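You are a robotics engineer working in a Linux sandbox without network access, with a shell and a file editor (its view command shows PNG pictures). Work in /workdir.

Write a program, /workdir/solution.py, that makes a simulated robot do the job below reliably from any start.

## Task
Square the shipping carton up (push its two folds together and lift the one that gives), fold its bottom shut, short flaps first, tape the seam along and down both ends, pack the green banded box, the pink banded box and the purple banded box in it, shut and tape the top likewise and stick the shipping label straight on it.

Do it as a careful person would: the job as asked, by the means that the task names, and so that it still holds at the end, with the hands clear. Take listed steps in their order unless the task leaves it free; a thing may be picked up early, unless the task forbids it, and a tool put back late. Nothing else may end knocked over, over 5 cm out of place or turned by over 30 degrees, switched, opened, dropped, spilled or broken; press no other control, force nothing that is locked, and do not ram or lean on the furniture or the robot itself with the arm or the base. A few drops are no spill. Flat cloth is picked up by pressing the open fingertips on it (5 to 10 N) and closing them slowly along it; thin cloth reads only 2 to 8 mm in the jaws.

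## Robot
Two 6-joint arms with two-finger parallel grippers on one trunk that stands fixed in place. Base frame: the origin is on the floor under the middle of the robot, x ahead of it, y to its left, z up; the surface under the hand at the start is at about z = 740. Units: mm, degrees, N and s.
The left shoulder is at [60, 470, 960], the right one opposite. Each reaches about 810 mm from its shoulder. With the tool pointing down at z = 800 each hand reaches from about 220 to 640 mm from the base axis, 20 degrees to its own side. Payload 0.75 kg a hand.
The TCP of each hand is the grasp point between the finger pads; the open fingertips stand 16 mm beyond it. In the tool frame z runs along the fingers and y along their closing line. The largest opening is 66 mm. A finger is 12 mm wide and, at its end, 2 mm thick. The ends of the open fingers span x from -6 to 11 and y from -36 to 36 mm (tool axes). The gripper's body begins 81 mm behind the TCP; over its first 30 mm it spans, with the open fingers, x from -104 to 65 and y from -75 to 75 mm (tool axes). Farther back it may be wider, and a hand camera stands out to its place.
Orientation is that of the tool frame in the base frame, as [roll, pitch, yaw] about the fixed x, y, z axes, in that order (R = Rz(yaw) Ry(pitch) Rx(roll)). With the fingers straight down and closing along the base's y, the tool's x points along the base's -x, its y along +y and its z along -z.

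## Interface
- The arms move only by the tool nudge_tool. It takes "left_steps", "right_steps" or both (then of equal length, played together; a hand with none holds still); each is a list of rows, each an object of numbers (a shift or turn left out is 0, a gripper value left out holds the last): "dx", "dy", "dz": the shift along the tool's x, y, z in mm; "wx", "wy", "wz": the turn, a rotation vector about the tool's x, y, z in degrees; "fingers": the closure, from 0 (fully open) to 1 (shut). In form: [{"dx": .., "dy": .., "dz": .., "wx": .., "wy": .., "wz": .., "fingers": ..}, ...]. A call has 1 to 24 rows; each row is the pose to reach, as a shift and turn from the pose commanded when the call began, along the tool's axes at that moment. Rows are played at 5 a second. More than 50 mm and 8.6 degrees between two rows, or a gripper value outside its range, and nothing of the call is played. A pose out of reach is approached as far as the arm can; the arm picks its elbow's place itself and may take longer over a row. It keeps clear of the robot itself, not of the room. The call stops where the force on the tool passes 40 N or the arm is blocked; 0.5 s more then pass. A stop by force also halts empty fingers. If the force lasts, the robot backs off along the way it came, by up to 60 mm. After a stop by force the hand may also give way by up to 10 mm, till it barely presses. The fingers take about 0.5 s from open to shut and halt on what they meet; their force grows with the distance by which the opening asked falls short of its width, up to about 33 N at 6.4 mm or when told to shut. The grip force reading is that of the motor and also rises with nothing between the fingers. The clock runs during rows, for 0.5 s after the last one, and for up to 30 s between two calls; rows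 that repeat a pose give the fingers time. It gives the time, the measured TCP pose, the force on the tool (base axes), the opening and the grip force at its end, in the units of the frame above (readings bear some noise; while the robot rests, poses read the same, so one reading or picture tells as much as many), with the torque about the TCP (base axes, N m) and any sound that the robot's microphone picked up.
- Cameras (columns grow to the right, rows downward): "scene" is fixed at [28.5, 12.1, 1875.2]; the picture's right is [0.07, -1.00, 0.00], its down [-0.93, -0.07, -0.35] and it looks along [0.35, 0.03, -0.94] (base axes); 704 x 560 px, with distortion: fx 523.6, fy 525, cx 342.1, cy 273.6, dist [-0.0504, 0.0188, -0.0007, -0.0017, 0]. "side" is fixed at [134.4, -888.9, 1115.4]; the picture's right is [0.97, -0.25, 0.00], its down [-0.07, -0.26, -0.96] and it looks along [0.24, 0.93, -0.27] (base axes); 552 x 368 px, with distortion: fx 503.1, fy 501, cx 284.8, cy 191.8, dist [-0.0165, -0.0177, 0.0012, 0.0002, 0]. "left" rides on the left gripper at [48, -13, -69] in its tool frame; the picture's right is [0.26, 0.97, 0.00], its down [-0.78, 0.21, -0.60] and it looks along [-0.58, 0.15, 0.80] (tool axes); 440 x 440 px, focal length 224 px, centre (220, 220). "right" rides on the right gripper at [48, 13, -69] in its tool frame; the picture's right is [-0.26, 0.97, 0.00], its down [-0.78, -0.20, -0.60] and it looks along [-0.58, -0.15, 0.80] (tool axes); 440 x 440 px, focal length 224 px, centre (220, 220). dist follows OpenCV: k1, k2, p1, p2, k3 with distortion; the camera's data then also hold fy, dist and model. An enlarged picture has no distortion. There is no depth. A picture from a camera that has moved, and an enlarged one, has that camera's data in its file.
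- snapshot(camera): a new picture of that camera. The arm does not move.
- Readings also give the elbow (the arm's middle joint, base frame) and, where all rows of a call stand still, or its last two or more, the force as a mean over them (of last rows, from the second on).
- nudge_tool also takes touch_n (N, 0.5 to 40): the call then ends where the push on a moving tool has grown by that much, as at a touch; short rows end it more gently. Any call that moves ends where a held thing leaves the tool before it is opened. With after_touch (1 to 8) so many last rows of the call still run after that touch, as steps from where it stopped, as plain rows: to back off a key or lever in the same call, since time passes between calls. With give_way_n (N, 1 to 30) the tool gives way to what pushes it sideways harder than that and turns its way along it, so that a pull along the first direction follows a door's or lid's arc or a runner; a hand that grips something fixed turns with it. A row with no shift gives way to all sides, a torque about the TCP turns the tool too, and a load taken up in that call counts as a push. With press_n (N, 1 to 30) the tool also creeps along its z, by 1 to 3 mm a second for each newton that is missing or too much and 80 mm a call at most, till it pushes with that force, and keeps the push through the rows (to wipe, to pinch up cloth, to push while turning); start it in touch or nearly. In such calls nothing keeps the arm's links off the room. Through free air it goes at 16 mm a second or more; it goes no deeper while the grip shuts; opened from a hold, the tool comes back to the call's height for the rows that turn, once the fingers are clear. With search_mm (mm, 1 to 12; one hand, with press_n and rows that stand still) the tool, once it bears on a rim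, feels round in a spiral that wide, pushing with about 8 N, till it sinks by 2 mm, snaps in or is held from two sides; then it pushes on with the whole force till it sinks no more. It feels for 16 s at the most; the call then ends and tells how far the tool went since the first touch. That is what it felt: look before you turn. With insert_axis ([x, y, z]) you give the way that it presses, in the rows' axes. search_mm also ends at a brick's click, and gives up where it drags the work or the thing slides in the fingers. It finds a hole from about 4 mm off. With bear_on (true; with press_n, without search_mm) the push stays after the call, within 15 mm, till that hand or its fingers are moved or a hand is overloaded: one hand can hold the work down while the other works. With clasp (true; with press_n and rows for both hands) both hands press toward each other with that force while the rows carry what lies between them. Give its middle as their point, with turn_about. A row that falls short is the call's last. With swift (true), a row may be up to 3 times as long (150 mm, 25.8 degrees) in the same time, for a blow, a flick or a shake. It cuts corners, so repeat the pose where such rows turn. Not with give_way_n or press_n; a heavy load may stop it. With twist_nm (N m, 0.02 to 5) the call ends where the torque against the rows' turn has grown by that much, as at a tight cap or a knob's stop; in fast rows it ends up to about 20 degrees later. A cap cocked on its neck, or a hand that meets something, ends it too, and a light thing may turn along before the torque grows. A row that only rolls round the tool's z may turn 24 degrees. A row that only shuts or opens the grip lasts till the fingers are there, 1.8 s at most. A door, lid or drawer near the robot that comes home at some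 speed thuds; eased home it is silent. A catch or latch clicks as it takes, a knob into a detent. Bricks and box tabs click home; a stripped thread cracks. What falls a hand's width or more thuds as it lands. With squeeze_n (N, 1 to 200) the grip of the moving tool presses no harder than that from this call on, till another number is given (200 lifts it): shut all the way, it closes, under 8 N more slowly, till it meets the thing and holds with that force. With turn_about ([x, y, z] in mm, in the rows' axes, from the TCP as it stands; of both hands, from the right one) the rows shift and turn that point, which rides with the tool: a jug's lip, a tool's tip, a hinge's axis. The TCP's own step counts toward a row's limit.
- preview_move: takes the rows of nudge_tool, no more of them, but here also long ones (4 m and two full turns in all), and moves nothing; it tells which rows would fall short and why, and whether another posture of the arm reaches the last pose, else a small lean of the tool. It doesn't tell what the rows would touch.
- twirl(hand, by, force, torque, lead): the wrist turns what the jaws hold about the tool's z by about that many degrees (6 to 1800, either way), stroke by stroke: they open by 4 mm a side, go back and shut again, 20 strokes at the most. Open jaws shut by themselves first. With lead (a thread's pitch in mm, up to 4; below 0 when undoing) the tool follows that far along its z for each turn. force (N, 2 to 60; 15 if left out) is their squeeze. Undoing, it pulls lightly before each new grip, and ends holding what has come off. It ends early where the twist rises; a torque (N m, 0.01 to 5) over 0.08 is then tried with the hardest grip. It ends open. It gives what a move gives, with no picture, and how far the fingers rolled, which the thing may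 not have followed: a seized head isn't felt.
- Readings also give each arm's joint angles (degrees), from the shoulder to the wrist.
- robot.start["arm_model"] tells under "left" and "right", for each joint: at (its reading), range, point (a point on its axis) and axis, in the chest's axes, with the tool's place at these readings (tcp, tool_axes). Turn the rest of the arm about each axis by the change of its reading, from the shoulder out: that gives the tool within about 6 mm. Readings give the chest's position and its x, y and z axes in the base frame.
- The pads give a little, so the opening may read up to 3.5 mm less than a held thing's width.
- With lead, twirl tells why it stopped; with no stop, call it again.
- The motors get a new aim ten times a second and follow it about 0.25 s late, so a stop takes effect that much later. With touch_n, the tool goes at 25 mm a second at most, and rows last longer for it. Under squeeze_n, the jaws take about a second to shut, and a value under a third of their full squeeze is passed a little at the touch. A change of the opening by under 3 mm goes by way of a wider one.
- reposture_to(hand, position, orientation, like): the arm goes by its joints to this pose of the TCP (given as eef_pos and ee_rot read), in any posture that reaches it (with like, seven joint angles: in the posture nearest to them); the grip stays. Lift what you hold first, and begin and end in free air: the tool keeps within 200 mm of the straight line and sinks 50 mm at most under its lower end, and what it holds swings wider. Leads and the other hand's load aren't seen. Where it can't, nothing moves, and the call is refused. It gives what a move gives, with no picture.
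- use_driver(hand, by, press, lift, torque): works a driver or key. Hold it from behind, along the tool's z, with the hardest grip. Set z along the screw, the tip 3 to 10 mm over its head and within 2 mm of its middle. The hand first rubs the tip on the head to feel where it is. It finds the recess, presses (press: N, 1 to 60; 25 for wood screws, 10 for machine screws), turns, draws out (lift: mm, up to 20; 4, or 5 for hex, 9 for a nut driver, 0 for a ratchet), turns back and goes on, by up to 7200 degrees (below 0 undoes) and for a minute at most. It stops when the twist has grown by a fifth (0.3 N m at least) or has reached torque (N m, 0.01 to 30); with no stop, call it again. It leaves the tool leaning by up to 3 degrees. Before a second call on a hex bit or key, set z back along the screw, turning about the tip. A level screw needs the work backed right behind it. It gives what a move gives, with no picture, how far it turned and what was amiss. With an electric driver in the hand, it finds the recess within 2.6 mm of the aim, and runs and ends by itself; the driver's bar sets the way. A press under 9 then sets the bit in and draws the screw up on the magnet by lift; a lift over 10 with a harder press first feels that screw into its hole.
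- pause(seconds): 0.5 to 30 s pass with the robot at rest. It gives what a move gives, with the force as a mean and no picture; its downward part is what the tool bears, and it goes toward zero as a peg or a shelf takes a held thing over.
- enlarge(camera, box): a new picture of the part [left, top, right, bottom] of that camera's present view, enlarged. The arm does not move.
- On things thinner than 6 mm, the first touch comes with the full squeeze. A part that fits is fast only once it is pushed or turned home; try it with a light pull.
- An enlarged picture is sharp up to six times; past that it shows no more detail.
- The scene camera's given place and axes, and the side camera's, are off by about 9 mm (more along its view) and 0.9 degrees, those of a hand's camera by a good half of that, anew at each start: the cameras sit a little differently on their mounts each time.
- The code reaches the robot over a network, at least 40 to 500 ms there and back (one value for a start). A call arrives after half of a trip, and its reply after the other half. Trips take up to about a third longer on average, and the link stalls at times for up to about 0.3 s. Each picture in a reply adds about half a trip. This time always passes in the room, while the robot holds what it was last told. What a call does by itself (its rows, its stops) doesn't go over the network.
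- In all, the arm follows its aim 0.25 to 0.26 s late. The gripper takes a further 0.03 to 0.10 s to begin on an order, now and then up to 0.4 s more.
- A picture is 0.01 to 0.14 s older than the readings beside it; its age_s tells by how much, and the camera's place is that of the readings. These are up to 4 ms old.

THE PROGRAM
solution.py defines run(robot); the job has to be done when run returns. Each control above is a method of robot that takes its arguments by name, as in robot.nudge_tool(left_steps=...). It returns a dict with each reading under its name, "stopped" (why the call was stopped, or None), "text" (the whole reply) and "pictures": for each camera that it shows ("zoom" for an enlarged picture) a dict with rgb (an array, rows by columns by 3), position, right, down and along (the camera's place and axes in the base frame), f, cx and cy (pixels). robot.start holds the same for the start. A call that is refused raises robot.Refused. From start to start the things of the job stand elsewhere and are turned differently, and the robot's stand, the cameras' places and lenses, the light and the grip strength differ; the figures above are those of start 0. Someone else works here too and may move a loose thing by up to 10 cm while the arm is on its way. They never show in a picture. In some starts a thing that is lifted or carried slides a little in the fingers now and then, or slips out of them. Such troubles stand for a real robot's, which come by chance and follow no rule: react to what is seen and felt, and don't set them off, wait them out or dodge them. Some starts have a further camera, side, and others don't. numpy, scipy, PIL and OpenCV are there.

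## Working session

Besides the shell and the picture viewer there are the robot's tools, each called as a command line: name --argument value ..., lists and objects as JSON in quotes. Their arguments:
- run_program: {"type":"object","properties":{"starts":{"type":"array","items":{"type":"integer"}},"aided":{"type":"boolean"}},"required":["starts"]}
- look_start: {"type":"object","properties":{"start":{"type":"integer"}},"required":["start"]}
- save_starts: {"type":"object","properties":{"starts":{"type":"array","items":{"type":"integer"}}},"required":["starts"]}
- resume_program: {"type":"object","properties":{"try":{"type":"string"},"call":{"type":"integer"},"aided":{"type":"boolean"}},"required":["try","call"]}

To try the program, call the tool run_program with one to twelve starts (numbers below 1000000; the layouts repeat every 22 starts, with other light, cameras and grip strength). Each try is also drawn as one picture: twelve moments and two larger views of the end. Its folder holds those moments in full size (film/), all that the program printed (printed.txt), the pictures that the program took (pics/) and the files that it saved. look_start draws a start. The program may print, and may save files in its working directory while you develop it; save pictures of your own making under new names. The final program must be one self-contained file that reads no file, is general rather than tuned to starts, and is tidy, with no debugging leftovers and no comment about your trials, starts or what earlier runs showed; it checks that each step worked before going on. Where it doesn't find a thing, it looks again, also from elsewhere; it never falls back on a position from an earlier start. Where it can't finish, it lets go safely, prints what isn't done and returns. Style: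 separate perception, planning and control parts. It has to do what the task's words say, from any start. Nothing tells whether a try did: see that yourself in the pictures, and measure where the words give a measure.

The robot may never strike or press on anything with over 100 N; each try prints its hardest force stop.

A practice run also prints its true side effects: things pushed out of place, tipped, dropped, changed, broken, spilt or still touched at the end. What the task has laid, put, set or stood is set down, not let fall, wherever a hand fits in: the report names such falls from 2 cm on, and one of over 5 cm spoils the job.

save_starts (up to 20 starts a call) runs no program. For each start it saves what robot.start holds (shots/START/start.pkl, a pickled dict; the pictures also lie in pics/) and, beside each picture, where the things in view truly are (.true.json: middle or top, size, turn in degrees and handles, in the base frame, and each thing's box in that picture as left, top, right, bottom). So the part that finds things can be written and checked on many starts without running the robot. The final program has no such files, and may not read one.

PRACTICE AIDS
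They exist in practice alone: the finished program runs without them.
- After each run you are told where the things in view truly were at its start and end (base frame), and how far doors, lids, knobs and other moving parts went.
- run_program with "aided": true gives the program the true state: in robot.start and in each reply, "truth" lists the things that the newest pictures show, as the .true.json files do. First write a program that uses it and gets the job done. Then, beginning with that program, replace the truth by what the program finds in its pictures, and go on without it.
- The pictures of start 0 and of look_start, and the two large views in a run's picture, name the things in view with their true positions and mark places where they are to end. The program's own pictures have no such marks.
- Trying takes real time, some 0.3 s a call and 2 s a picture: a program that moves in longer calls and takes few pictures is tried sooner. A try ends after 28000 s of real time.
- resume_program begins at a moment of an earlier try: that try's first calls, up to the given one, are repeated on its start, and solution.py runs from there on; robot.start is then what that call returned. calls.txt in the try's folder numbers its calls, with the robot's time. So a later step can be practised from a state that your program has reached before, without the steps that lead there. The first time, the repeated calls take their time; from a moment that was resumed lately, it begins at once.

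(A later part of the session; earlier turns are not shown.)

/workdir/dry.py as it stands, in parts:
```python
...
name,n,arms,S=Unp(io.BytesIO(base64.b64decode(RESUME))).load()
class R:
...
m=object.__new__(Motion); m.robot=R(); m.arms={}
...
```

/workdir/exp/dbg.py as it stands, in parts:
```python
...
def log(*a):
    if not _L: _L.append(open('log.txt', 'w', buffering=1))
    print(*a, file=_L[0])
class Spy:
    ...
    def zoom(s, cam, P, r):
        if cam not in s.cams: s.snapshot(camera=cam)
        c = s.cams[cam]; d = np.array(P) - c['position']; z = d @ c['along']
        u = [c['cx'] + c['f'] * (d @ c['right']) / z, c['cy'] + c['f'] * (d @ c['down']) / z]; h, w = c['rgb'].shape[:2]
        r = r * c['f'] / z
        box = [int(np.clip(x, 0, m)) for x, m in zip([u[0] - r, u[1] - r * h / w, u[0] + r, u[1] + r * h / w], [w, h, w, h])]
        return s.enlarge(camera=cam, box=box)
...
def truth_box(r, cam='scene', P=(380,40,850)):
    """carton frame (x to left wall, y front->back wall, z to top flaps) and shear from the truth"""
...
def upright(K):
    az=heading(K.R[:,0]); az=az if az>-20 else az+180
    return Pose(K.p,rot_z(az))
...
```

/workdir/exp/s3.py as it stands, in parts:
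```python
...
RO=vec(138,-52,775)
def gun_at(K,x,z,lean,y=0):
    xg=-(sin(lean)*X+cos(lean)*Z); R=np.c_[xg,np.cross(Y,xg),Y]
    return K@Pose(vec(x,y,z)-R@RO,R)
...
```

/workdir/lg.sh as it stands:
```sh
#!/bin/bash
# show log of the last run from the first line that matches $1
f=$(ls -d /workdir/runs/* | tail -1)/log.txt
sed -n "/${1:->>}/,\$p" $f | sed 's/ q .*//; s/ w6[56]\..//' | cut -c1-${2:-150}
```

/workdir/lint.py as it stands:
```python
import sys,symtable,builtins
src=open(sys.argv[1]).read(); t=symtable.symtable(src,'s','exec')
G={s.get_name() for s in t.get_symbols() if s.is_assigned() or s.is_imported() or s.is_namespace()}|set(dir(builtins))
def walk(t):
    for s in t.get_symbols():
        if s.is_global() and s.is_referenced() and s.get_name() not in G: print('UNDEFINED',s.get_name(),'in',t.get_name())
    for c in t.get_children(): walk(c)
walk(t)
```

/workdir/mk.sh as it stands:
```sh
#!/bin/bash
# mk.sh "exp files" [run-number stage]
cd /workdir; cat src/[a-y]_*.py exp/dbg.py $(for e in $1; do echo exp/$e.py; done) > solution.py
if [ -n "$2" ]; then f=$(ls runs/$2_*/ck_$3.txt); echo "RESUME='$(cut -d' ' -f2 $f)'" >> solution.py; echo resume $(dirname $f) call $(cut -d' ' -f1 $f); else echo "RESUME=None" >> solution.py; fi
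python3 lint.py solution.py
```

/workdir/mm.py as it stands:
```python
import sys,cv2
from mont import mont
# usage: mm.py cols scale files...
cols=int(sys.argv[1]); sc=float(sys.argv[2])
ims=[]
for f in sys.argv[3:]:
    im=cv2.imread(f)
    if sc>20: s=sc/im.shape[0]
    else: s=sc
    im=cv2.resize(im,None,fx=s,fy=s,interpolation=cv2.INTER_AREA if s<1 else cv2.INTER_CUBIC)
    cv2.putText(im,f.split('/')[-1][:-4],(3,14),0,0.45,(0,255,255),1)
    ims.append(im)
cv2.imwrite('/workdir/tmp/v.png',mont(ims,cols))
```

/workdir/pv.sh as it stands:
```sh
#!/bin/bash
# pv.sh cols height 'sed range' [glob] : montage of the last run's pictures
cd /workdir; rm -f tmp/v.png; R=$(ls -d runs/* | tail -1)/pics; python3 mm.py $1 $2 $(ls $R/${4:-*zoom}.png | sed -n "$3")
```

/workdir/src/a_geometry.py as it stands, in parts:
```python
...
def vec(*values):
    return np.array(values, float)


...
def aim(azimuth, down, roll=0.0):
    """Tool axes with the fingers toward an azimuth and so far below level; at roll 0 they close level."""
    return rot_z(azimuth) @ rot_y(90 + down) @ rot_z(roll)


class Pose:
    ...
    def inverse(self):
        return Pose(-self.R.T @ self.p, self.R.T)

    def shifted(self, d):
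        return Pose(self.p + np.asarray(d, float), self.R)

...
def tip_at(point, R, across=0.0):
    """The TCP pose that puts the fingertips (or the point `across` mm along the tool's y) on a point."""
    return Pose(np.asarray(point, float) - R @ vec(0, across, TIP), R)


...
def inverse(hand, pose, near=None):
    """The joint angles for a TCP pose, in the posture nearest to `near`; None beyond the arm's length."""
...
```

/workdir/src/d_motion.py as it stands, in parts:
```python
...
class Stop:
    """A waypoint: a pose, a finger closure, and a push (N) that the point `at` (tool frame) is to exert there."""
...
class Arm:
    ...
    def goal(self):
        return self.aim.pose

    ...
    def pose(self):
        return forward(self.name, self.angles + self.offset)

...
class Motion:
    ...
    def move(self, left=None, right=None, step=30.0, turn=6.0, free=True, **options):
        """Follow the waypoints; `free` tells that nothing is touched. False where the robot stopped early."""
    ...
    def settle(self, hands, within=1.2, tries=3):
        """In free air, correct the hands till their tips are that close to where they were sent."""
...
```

View /workdir/tmp/v.png

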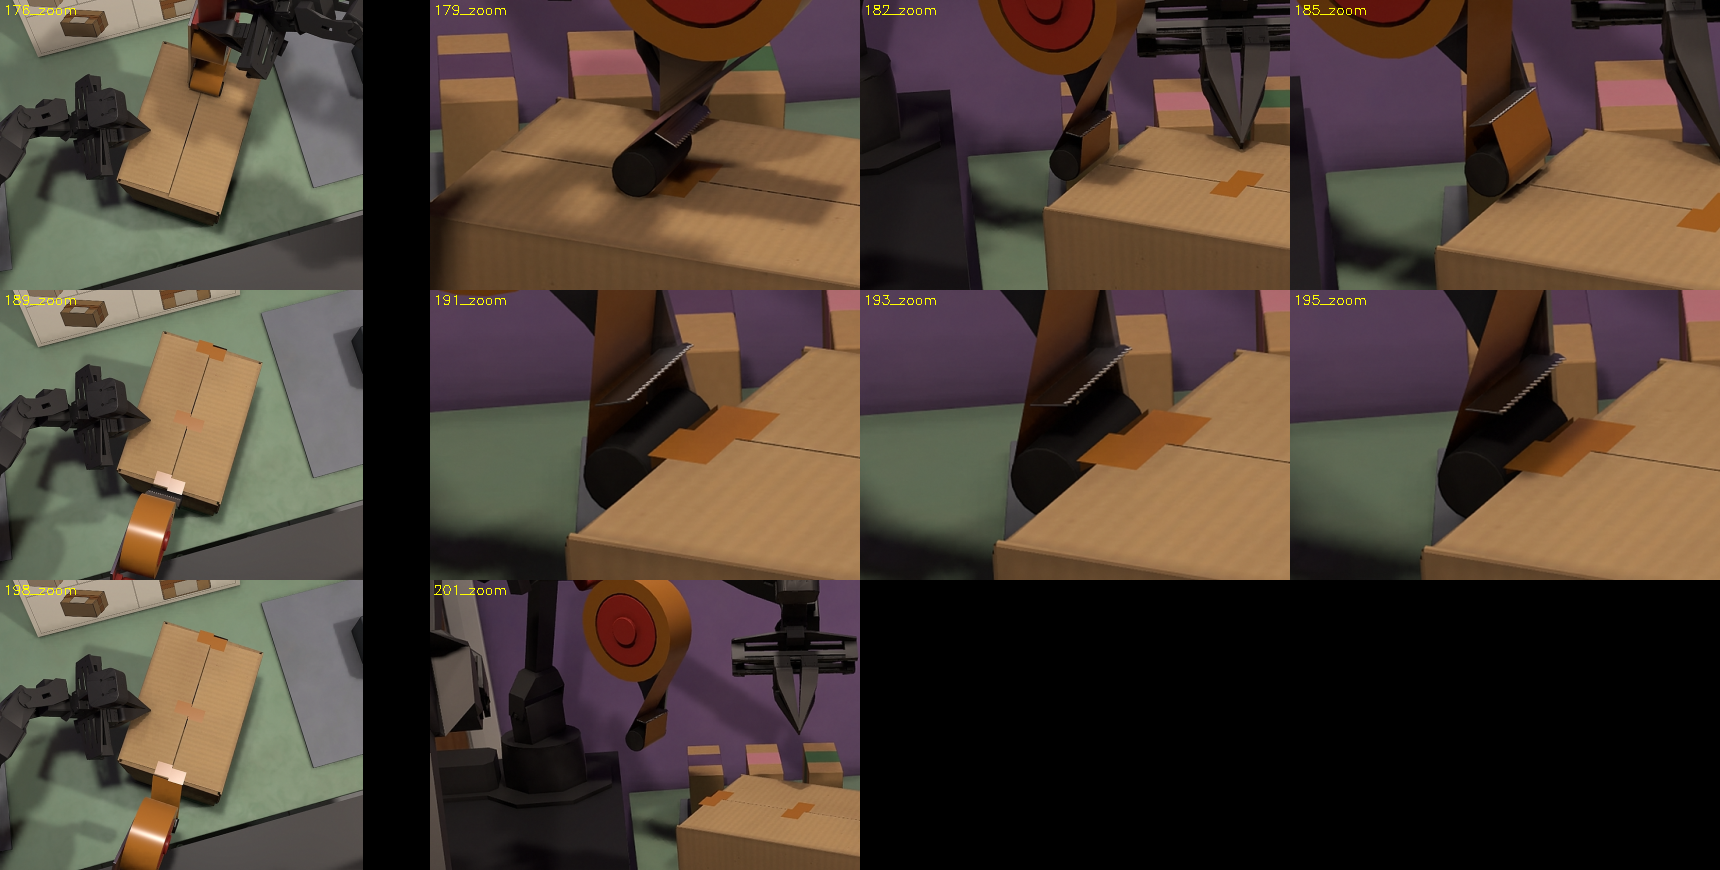

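```bash
cd /workdir
cat > exp/s4.py <<'E'
def tape(r,m,S):
    K,th=truth_box(r); K=upright(K); H=S['H'].shifted([0,5,0]); RT=H.inverse()@RO; m.right.load=2.6
    def P(x,z,l,f=(0,0)): return Stop(gun_at(K,x,z,l)@H,push=K.R@vec(f[0],0,f[1]),at=RT)
    def look(tag,rad=110,cam='side'):
        p=m.right.pose@RT
        if rad: r.zoom(cam,p,rad)
        log('>>',tag,'roller',K.inverse()@p,'F',K.R.T@m.right.force,[l for l in m.reply['text'].split('\n') if 'heard' in l])
    m.move(right=[P(-165,30,-10),P(-160,11,-15)],step=15); m.settle(['right']); look('before',0)
    m.move(right=P(-136.5,11,-15,(5,0)),step=4,free=False); look('touch',0)
    m.move(right=P(-136.5,64,-15,(5,2)),step=5,free=False); look('up',0)
    m.move(right=[P(-133,74,-12,(4,-2)),P(-123,79.3,-10,(3,-7))],step=5,free=False); look('corner',0)
    for x in (-100,-80,-60):
        m.move(right=P(x,79.3,-5,(3,-9)),step=5,free=False); look(x,0)
    look('top')
    hold=lambda z,P=0: Stop(K@tip_at([30,-58,z],aim(115,40)),1,push=-Z*P)
    m.move(left=[m.left.goal.shifted(Z*40),hold(100)]); m.move(left=hold(69,6),step=6,free=False)
    for x in (-40,-20,0,40,80,110):
        m.move(right=P(x,79.3,np.interp(x,[-60,110],[-5,30]),(3,-9)),step=5,turn=3,free=False); look(x,0)
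    look('end',200); r.zoom('scene',K.p,200); truth_box(r)
STAGES=[square,stand,shorts,creep,longs,shift,fetch,tape]
E
./mk.sh "s1 s2 s3 s4" 030 fetch; python3 dry.py 2>&1 | tail -3
```

```text
resume runs/030_start14 call 122
  File "<string>", line 607, in tape
  File "<string>", line 606, in look
AttributeError: 'Motion' object has no attribute 'reply'
```

resume_program --try "030_start14" --call 122 --aided true

```text
start 14: the program ran to its end; ended at 525 s after 25 calls; force stops 0; side effects: tape gun is still touched; parcel left is still touched; parcel back bottom is still touched; picture: runs/032_start14/film.png
truly, at the start (base frame, mm): shipping carton middle [378.0, 113.0, 742.0], turned -90.0 degrees; green banded box middle [517.0, 448.0, 800.0], turned 81.0 degrees; shipping carton inside top [319.0, 113.0, 826.0], turned -90.0 degrees; pink banded box middle [418.0, 461.0, 800.0], turned 83.0 degrees; purple banded box middle [319.0, 473.0, 800.0], turned 85.0 degrees; shipping label middle [413.0, -417.0, 821.0], turned -90.0 degrees; shipping carton back bottom flap middle [271.0, -52.0, 751.0], turned to 0.0 degrees (shut 90.0, open 0.0); shipping carton back wall middle [378.0, -52.0, 751.0], turned to 178.0 degrees (shut 90.0, open 0.0); shipping carton right bottom flap middle [275.0, -90.0, 745.0], turned to -0.0 degrees (shut 90.0, open 0.0); shipping carton front bottom flap middle [271.0, 113.0, 742.0], turned to 0.0 degrees (shut 90.0, open 0.0); goods board middle [418.0, 461.0, 743.0], turned 83.0 degrees; shipping carton left bottom flap middle [275.0, 151.0, 749.0], turned to 0.0 degrees (shut 90.0, open 0.0); shipping carton right wall middle [378.0, -90.0, 745.0], turned to 2.0 degrees (shut 90.0,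 open 0.0); shipping carton left wall middle [378.0, 150.0, 749.0], turned to 2.0 degrees (shut 90.0, open 0.0); shipping carton back top flap middle [485.0, -52.0, 751.0], turned to 0.0 degrees (shut 90.0, open 0.0); shipping carton front top flap middle [485.0, 113.0, 742.0], turned to 0.0 degrees (shut 90.0, open 0.0)
truly, at the end (base frame, mm): shipping carton middle [282.0, -11.0, 888.0], turned -27.0 degrees; green banded box middle [517.0, 448.0, 800.0], turned 81.0 degrees; pink banded box middle [418.0, 461.0, 800.0], turned 83.0 degrees; purple banded box middle [319.0, 473.0, 800.0], turned 85.0 degrees; shipping label middle [413.0, -417.0, 821.0], turned -90.0 degrees; shipping carton right bottom flap middle [393.0, 27.0, 949.0], turned to 90.0 degrees (shut 90.0, open 0.0); shipping carton back bottom flap middle [342.0, 100.0, 952.0], turned to 90.3 degrees (shut 90.0, open 0.0); red tape gun middle [251.0, 78.0, 1114.0], turned -33.0 degrees; shipping carton front bottom flap middle [301.0, 26.0, 952.0], turned to 90.3 degrees (shut 90.0, open 0.0); shipping carton back wall middle [361.0, 138.0, 888.0], turned to 90.8 degrees (shut 90.0, open 0.0); shipping carton right wall middle [430.0, 7.0, 888.0], turned to 89.2 degrees (shut 90.0, open 0.0); shipping carton left bottom flap middle [251.0, 100.0, 949.0], turned to 90.0 degrees (shut 90.0, open 0.0); shipping carton back top flap middle [361.0, 137.0, 781.0], turned to 1.1 degrees (shut 90.0, open 0.0); shipping carton left wall middle [214.0, 119.0, 888.0], turned to 89.2 degrees (shut 90.0, open 0.0); shipping carton right top flap middle [430.0, 7.0, 785.0], turned to 0.0 degrees (shut 90.0, open 0.0); shipping carton front top flap middle [282.0, -11.0, 781.0], turned to 0.8 degrees (shut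 90.0, open 0.0)
truly, parts that move: shipping carton back bottom flap turns from 90 (shut) to 0 (open) degrees: 0 at the start, 0 to 90.3 on the way, 90.3 at the end; shipping carton back wall turns from 90 (shut) to 0 (open) degrees: 178 at the start, 88.1 to 178 on the way, 90.8 at the end; shipping carton right bottom flap turns from 90 (shut) to 0 (open) degrees: -0 at the start, -0 to 90.3 on the way, 90 at the end; shipping carton front bottom flap turns from 90 (shut) to 0 (open) degrees: 0 at the start, -0.1 to 90.3 on the way, 90.3 at the end; shipping carton left bottom flap turns from 90 (shut) to 0 (open) degrees: 0 at the start, 0 to 90.1 on the way, 90 at the end; shipping carton right wall turns from 90 (shut) to 0 (open) degrees: 2 at the start, 2 to 91.9 on the way, 89.2 at the end; shipping carton left wall turns from 90 (shut) to 0 (open) degrees: 2 at the start, 2 to 91.9 on the way, 89.2 at the end; shipping carton back top flap turns from 90 (shut) to 0 (open) degrees: 0 at the start, 0 to 3.4 on the way, 1.1 at the end
```

```bash
cd /workdir && ./lg.sh '>>' 150 | grep '>>'; ./pv.sh 3 400 '2,4p'
```

```text
>> ==== tape
#124 >> box [383.9   1.3 888. ] az 147.6 x_z -0.0 up [   0    0 -100] fit 0.5 th 88 baB=90 frB=90 leB=90 riB=90 frT=1 leT=-0
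>> before roller [-158.    -2.2   12.9] F [ 7.   7.9 -7. ] []
>> touch roller [-129.5   -2.5   16. ] F [-14.8 -13.7  -3.1] ['heard: rip']
>> up roller [-124.5   -4.9   76.6] F [ 3.6 12.7 -8.1] ['heard: rip, rip']
>> corner roller [-122.9    2.9   77.1] F [-7.1 -6.4 -0.7] []
>> -100 roller [-124.8   11.4   61.3] F [-15.7 -16.9   1.8] ['heard: rip']
>> -80 roller [-111.4   12.6   61.3] F [-16.1 -17.4   1.2] []
>> -60 roller [-101.7   14.    60.2] F [-16.2 -18.3   0.1] []
>> top roller [-101.7   14.    60.2] F [-16.2 -18.3   0.1] []
>> -40 roller [-49.   10.4  63.8] F [ -9.5 -18.    1. ] []
>> -20 roller [-37.6  11.1  62.7] F [ -9.4 -16.9  -0.1] []
>> 0 roller [-23.1  10.9  64.9] F [ -9.3 -17.9   0. ] []
>> 40 roller [67.6 -0.1 82.6] F [-2.3  5.4  4.1] ['heard: snap']
>> 80 roller [103.5   1.8  81.2] F [-6.3  9.2  1.1] []
>> 110 roller [135.3   2.7  79.8] F [-6.8  9.6  0.6] []
>> end roller [135.3   2.7  79.8] F [-6.8  9.6  0.6] []
#147 >> box [321.7  63.2 887.9] az 152.6 x_z 0.0 up [   0    0 -100] fit 0.6 th 89 baB=90 frB=90 leB=90 riB=90 baT=1 frT=1 riT=0
>> checkpoint tape 147
```

View /workdir/tmp/v.png

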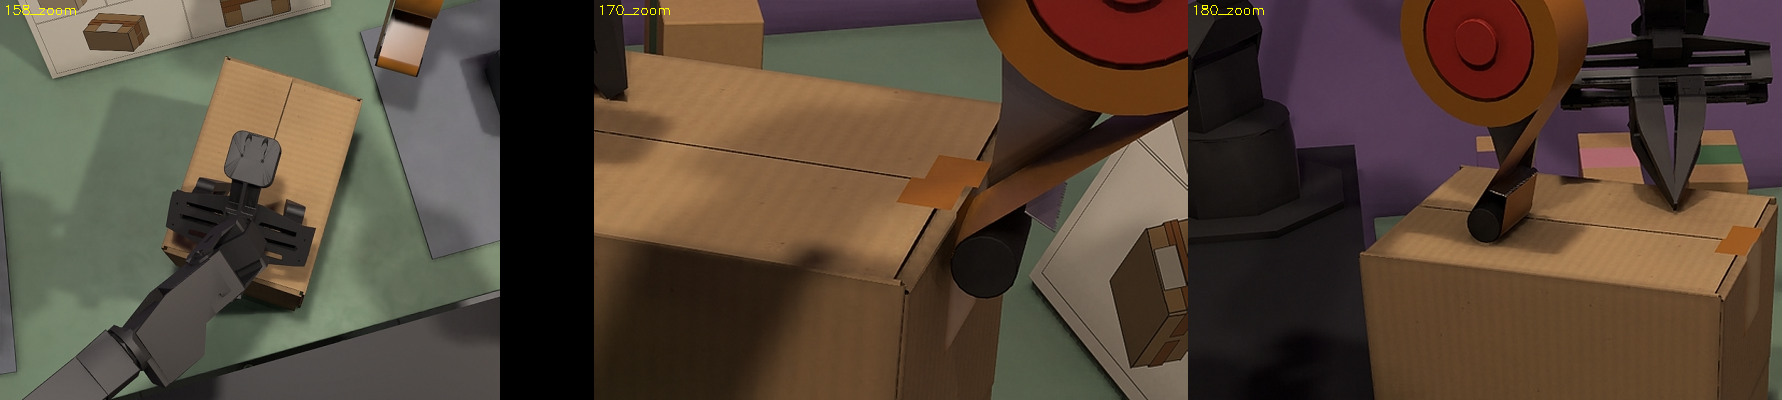

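```bash
cd /workdir; ls
```

```text
dry.py
exp
kin.py
lg.sh
lint.py
mk.sh
mm.py
mont.py
pics
pv.sh
runs
shots
solution.py
src
start0
tmp
tr.py
```

```bash
cd /workdir; cat src/a_geometry.py; cat src/d_motion.py
```

```text
import numpy as np
import cv2
from scipy.ndimage import gaussian_filter, map_coordinates
from scipy.optimize import least_squares
from scipy.spatial.transform import Rotation

# ---------------------------------------------------------------------------
# Geometry and kinematics (mm, degrees, base frame)
# ---------------------------------------------------------------------------
HANDS = ("left", "right")
X, Y, Z = np.eye(3)
TABLE = 740.0
TIP = 16.0                      # the fingertips beyond the TCP
UPPER_ARM = np.array([60.0, 0.0, 300.0])
FOREARM, WRIST = 300.0, 200.0
SHOULDER = {"left": np.array([60.0, 470.0, 960.0]), "right": np.array([60.0, -470.0, 960.0])}
MIRROR = {"left": -1.0, "right": 1.0}
JOINT_LOW = np.array([-175.0, -104.0, 2.0, -175.0, -105.0, -175.0])
JOINT_HIGH = np.array([175.0, 70.0, 178.0, 175.0, 126.0, 175.0])
FLANGE = np.array([[0.0, 0.0, 1.0], [0.0, 1.0, 0.0], [-1.0, 0.0, 0.0]])


class Trouble(Exception):
    """A step of the job could not be done."""


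def vec(*values):
    return np.array(values, float)


def unit(v):
    return np.asarray(v, float) / np.linalg.norm(v)


def sin(deg):
    return np.sin(np.radians(deg))


def cos(deg):
    return np.cos(np.radians(deg))


def heading(v):
    return np.degrees(np.arctan2(v[1], v[0]))


def wrap(deg, period=360.0):
    return (deg + period / 2) % period - period / 2


def rot_x(deg):
    c, s = cos(deg), sin(deg)
    return np.array([[1, 0, 0], [0, c, -s], [0, s, c]])


def rot_y(deg):
    c, s = cos(deg), sin(deg)
    return np.array([[c, 0, s], [0, 1, 0], [-s, 0, c]])


def rot_z(deg):
    c, s = cos(deg), sin(deg)
    return np.array([[c, -s, 0], [s, c, 0], [0, 0, 1]])


def from_rotvec(deg):
    return cv2.Rodrigues(np.radians(np.asarray(deg, float)))[0]


def to_rotvec(R):
    return Rotation.from_matrix(R).as_rotvec(degrees=True)


def aim(azimuth, down, roll=0.0):
    """Tool axes with the fingers toward an azimuth and so far below level; at roll 0 they close level."""
    return rot_z(azimuth) @ rot_y(90 + down) @ rot_z(roll)


class Pose:
    """A place and three axes."""

    def __init__(self, p=(0, 0, 0), R=None):
        self.p = np.array(p, float)
        self.R = np.eye(3) if R is None else np.array(R, float)

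    def __matmul__(self, other):
        if isinstance(other, Pose):
            return Pose(self.p + self.R @ other.p, self.R @ other.R)
        return self.p + np.asarray(other, float) @ self.R.T

    def inverse(self):
        return Pose(-self.R.T @ self.p, self.R.T)

    def shifted(self, d):
        return Pose(self.p + np.asarray(d, float), self.R)

    def turned(self, R, about):
        return Pose(np.asarray(about) + R @ (self.p - about), R @ self.R)

    def toward(self, other, t):
        return Pose(self.p + (other.p - self.p) * t, self.R @ from_rotvec(to_rotvec(self.R.T @ other.R) * t))

    def gap(self, other):
        return np.linalg.norm(other.p - self.p), np.linalg.norm(to_rotvec(self.R.T @ other.R))


def tip_at(point, R, across=0.0):
    """The TCP pose that puts the fingertips (or the point `across` mm along the tool's y) on a point."""
    return Pose(np.asarray(point, float) - R @ vec(0, across, TIP), R)


def arm_points(hand, q):
    """The elbow, the wrist's centre and the tool's axes."""
    s = MIRROR[hand]
    upper = rot_z(s * q[0]) @ rot_y(q[1])
    fore = upper @ rot_y(q[2] - 90)
    elbow = SHOULDER[hand] + upper @ UPPER_ARM
    return elbow, elbow + fore[:, 0] * FOREARM, fore @ rot_x(s * q[3]) @ rot_y(q[4]) @ rot_x(s * q[5]) @ FLANGE


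def forward(hand, q):
    _, wrist, R = arm_points(hand, q)
    return Pose(wrist + WRIST * R[:, 2], R)


def inverse(hand, pose, near=None):
    """The joint angles for a TCP pose, in the posture nearest to `near`; None beyond the arm's length."""
    w = pose.p - WRIST * pose.R[:, 2] - SHOULDER[hand]
    flat, reach, upper = np.hypot(w[0], w[1]), np.linalg.norm(w), np.linalg.norm(UPPER_ARM)
    c = (reach ** 2 + upper ** 2 - FOREARM ** 2) / (2 * reach * upper)
    if abs(c) > 1:
        return None
    rise = np.degrees(np.arctan2(w[2], flat) + np.arccos(c))
    slope = heading((flat - upper * cos(rise), w[2] - upper * sin(rise)))
    lean = 90 - rise - heading((UPPER_ARM[2], UPPER_ARM[0]))
    M = (rot_z(heading(w)) @ rot_y(-slope)).T @ pose.R @ FLANGE.T
    s = MIRROR[hand]
    q = vec(s * heading(w), lean, 90 - slope - lean, s * heading((-M[2, 0], M[1, 0])),
            np.degrees(np.arccos(np.clip(M[0, 0], -1, 1))), s * heading((M[0, 2], M[0, 1])))
    if near is None:
        return q
    flipped = q * vec(1, 1, 1, 1, -1, 1) + vec(0, 0, 0, 180, 0, 180)
    options = [near + wrap(c - near) for c in (q, flipped)]
    return min(options, key=lambda c: np.abs(c - near).sum())


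def jacobian(hand, q, point):
    """How a point that rides with the tool moves (mm) for one radian at each joint."""
    s = MIRROR[hand]
    elbow, wrist, R = arm_points(hand, q)
    level, along = rot_z(s * q[0]) @ Y, (wrist - elbow) / FOREARM
    bend = from_rotvec(along * s * q[3]) @ level
    joints = ((s * Z, SHOULDER[hand]), (level, SHOULDER[hand]), (level, elbow),
              (s * along, wrist), (bend, wrist), (s * R[:, 2], wrist))
    return np.array([np.cross(axis, point - origin) for axis, origin in joints]).T


def joint_margin(q):
    return -180.0 if q is None else min((q - JOINT_LOW).min(), (JOINT_HIGH - q).min())


# ---------------------------------------------------------------------------
# Control: moving the arms
# ---------------------------------------------------------------------------
STIFFNESS = vec(68.0, 265.0, 260.0, 40.0, 60.0, 10.4)     # N m a radian, from the waist to the wrist


class Stop:
    """A waypoint: a pose, a finger closure, and a push (N) that the point `at` (tool frame) is to exert there."""

    def __init__(self, pose, fingers=None, push=(0, 0, 0), at=(0, 0, TIP)):
        self.pose, self.fingers, self.push, self.at = pose, fingers, np.array(push, float), np.array(at, float)

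    def toward(self, other, t):
        return Stop(self.pose.toward(other.pose, t), other.fingers, self.push + (other.push - self.push) * t, other.at)


class Arm:
    """One arm: where it is told to be, where it is, and what its joints' offsets and friction are."""

    def __init__(self, name, reply):
        self.name = name
        self.offset = np.zeros(6)                                   # true angles less read angles
        self.drag = np.c_[np.zeros(6), [0.15, 0.55, 0.45, 0.25, 0.3, 0.25]]   # droop and friction band
        self.drag_cov = np.tile(np.diag([0.3, 0.03]), (6, 1, 1))
        self.way = np.zeros(6)
        self.load, self.load_at = 0.0, np.zeros(3)                  # weight held (N), and where (tool frame)
        self.read(reply)
        self.resync()

    def read(self, reply):
        rpy = reply[self.name + "_ee_rot"]
        self.reading = Pose(reply[self.name + "_eef_pos"], rot_z(rpy[2]) @ rot_y(rpy[1]) @ rot_x(rpy[0]))
        angles = np.delete(np.array(reply[self.name + "_joint angles"], float), 2)
        finer = inverse(self.name, self.reading, angles)
        self.angles = finer if finer is not None and np.abs(finer - angles).max() < 0.5 else angles
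        self.force = np.array(reply[self.name + "_ft_force"], float)
        self.width = reply[self.name + "_gripper_width"]

    def resync(self):
        self.command, self.command_angles = self.reading, self.angles
        self.aim, self.goal_angles = Stop(self.pose), self.angles + self.offset

    @property
    def goal(self):
        return self.aim.pose

    @property
    def pose(self):
        return forward(self.name, self.angles + self.offset)

    @property
    def tip(self):
        return self.pose @ vec(0, 0, TIP)

    def commands(self, stops, free):
        """For each stop the (goal angles, way, command angles) that make up for offsets, friction and give."""
        out, way = [], self.way.copy()
        last = self.angles + self.offset if free else self.goal_angles
        near = self.goal_angles
        for stop in stops:
            pose = stop.pose
            near = inverse(self.name, pose, near)
            if joint_margin(None if near is None else near - self.offset) < 1.0:
                raise Trouble("the %s arm cannot reach %s" % (self.name, np.round(pose.p)))
            moves = np.abs(near - last) > 0.06
            way = np.where(moves, np.sign(near - last), way)
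            last = np.where(moves, near, last)
            torque = (stop.push @ jacobian(self.name, near, pose @ stop.at)
                      + self.load * Z @ jacobian(self.name, near, pose @ self.load_at))
            give = np.degrees(torque / 1000 / STIFFNESS)
            out.append((near, way, near - self.offset - self.drag[:, 0] + way * self.drag[:, 1] + give))
        return out

    def learn(self, before):
        """After a move through free air, refine the droop and friction of the joints that moved."""
        error = self.angles - self.command_angles
        for j in np.flatnonzero((np.abs(self.angles - before) > 0.15) & (np.abs(error) < 2.5)):
            H = vec(1, -self.way[j])
            P = self.drag_cov[j] + np.diag([0.02, 0.0005])
            gain = P @ H / (H @ P @ H + 0.03)
            self.drag[j] += gain * (error[j] - H @ self.drag[j])
            self.drag_cov[j] = P - np.outer(gain, H @ P)
        self.drag[:, 1] = np.clip(self.drag[:, 1], 0.0, 1.0)


class Motion:
    """Plays paths of true poses. A waypoint is a Pose or a Stop."""

    ROWS = 24

    def __init__(self, robot):
        self.robot = robot
        self.reply = robot.start
        self.arms = {h: Arm(h, robot.start) for h in HANDS}
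        self.left, self.right = self.arms["left"], self.arms["right"]

    def take(self, reply):
        self.reply = reply
        for arm in self.arms.values():
            arm.read(reply)
        return reply

    def spread(self, paths, step, turn):
        """Cut the waypoints of one or both hands into rows that are played together."""
        rows = {h: [] for h in paths}
        at = {h: self.arms[h].aim for h in paths}
        for points in zip(*paths.values()):
            points = {h: w if isinstance(w, Stop) else Stop(w) for h, w in zip(paths, points)}
            gaps = np.array([at[h].pose.gap(w.pose) + (np.linalg.norm(w.push - at[h].push),) for h, w in points.items()])
            n = max(1, int(np.ceil((gaps / (step, turn, 2.0)).max() - 1e-6)))
            for h, stop in points.items():
                rows[h] += [at[h].toward(stop, (k + 1) / n) for k in range(n)]
                at[h] = stop
        return rows

    def move(self, left=None, right=None, step=30.0, turn=6.0, free=True, **options):
        """Follow the waypoints; `free` tells that nothing is touched. False where the robot stopped early."""
        paths = {h: w if isinstance(w, list) else [w] for h, w in zip(HANDS, (left, right)) if w is not None}
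        rows = self.spread(paths, step, turn)
        for h in rows:
            self.arms[h].commands(rows[h], free)
        count = len(next(iter(rows.values())))
        for first in range(0, count, self.ROWS):
            if not self.play({h: r[first:first + self.ROWS] for h, r in rows.items()}, free, options):
                return False
        return True

    def play(self, rows, free, options):
        plans, steps = {}, {}
        for h, hand_rows in rows.items():
            arm = self.arms[h]
            plans[h] = arm.commands(hand_rows, free)
            steps[h + "_steps"], previous = [], arm.command
            for (_, _, angles), stop in zip(plans[h], hand_rows):
                target = forward(h, angles)
                excess = max(np.array(previous.gap(target)) / (49.0, 8.4))
                previous = previous.toward(target, 1 / excess) if excess > 1 else target
                change = arm.command.inverse() @ previous
                row = dict(zip(("dx", "dy", "dz", "wx", "wy", "wz"), map(float, np.r_[change.p, to_rotvec(change.R)])))
                if stop.fingers is not None:
                    row["fingers"] = float(stop.fingers)
                steps[h + "_steps"].append(row)
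            plans[h] = plans[h][-1] + (previous, arm.angles)
        reply = self.take(self.robot.nudge_tool(**steps, **options))
        halted = bool(reply["stopped"])
        for h, (goal_angles, way, angles, command, before) in plans.items():
            arm = self.arms[h]
            arm.aim, arm.goal_angles, arm.way = rows[h][-1], goal_angles, way
            arm.command, arm.command_angles = command, angles
            if halted or h + " hand out of reach" in reply["text"]:
                arm.resync()
            elif free:
                arm.learn(before)
        return not halted

    def sweep(self, hand, pose, count=8):
        """Waypoints on which the joints go evenly to a pose, with the wrist bent its usual way."""
        start, end = self.arms[hand].goal_angles, inverse(hand, pose)
        if end is None:
            raise Trouble("the %s arm cannot reach %s" % (hand, np.round(pose.p)))
        return [forward(hand, start + (end - start) * (k + 1) / count) for k in range(count)]

    def settle(self, hands, within=1.2, tries=3):
        """In free air, correct the hands till their tips are that close to where they were sent."""
        for _ in range(tries):
            off = {h: [self.arms[h].goal] * 2 for h in hands
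                   if np.linalg.norm(self.arms[h].goal @ vec(0, 0, TIP) - self.arms[h].tip) > within}
            if not off:
                return
            self.move(**off)

    def grip(self, hand, closure, rows=3, **options):
        """Move only the fingers."""
        self.take(self.robot.nudge_tool(**{hand + "_steps": [{"fingers": float(closure)}] * rows}, **options))
        if self.reply["stopped"]:
            self.arms[hand].resync()
        return self.arms[hand].width
```

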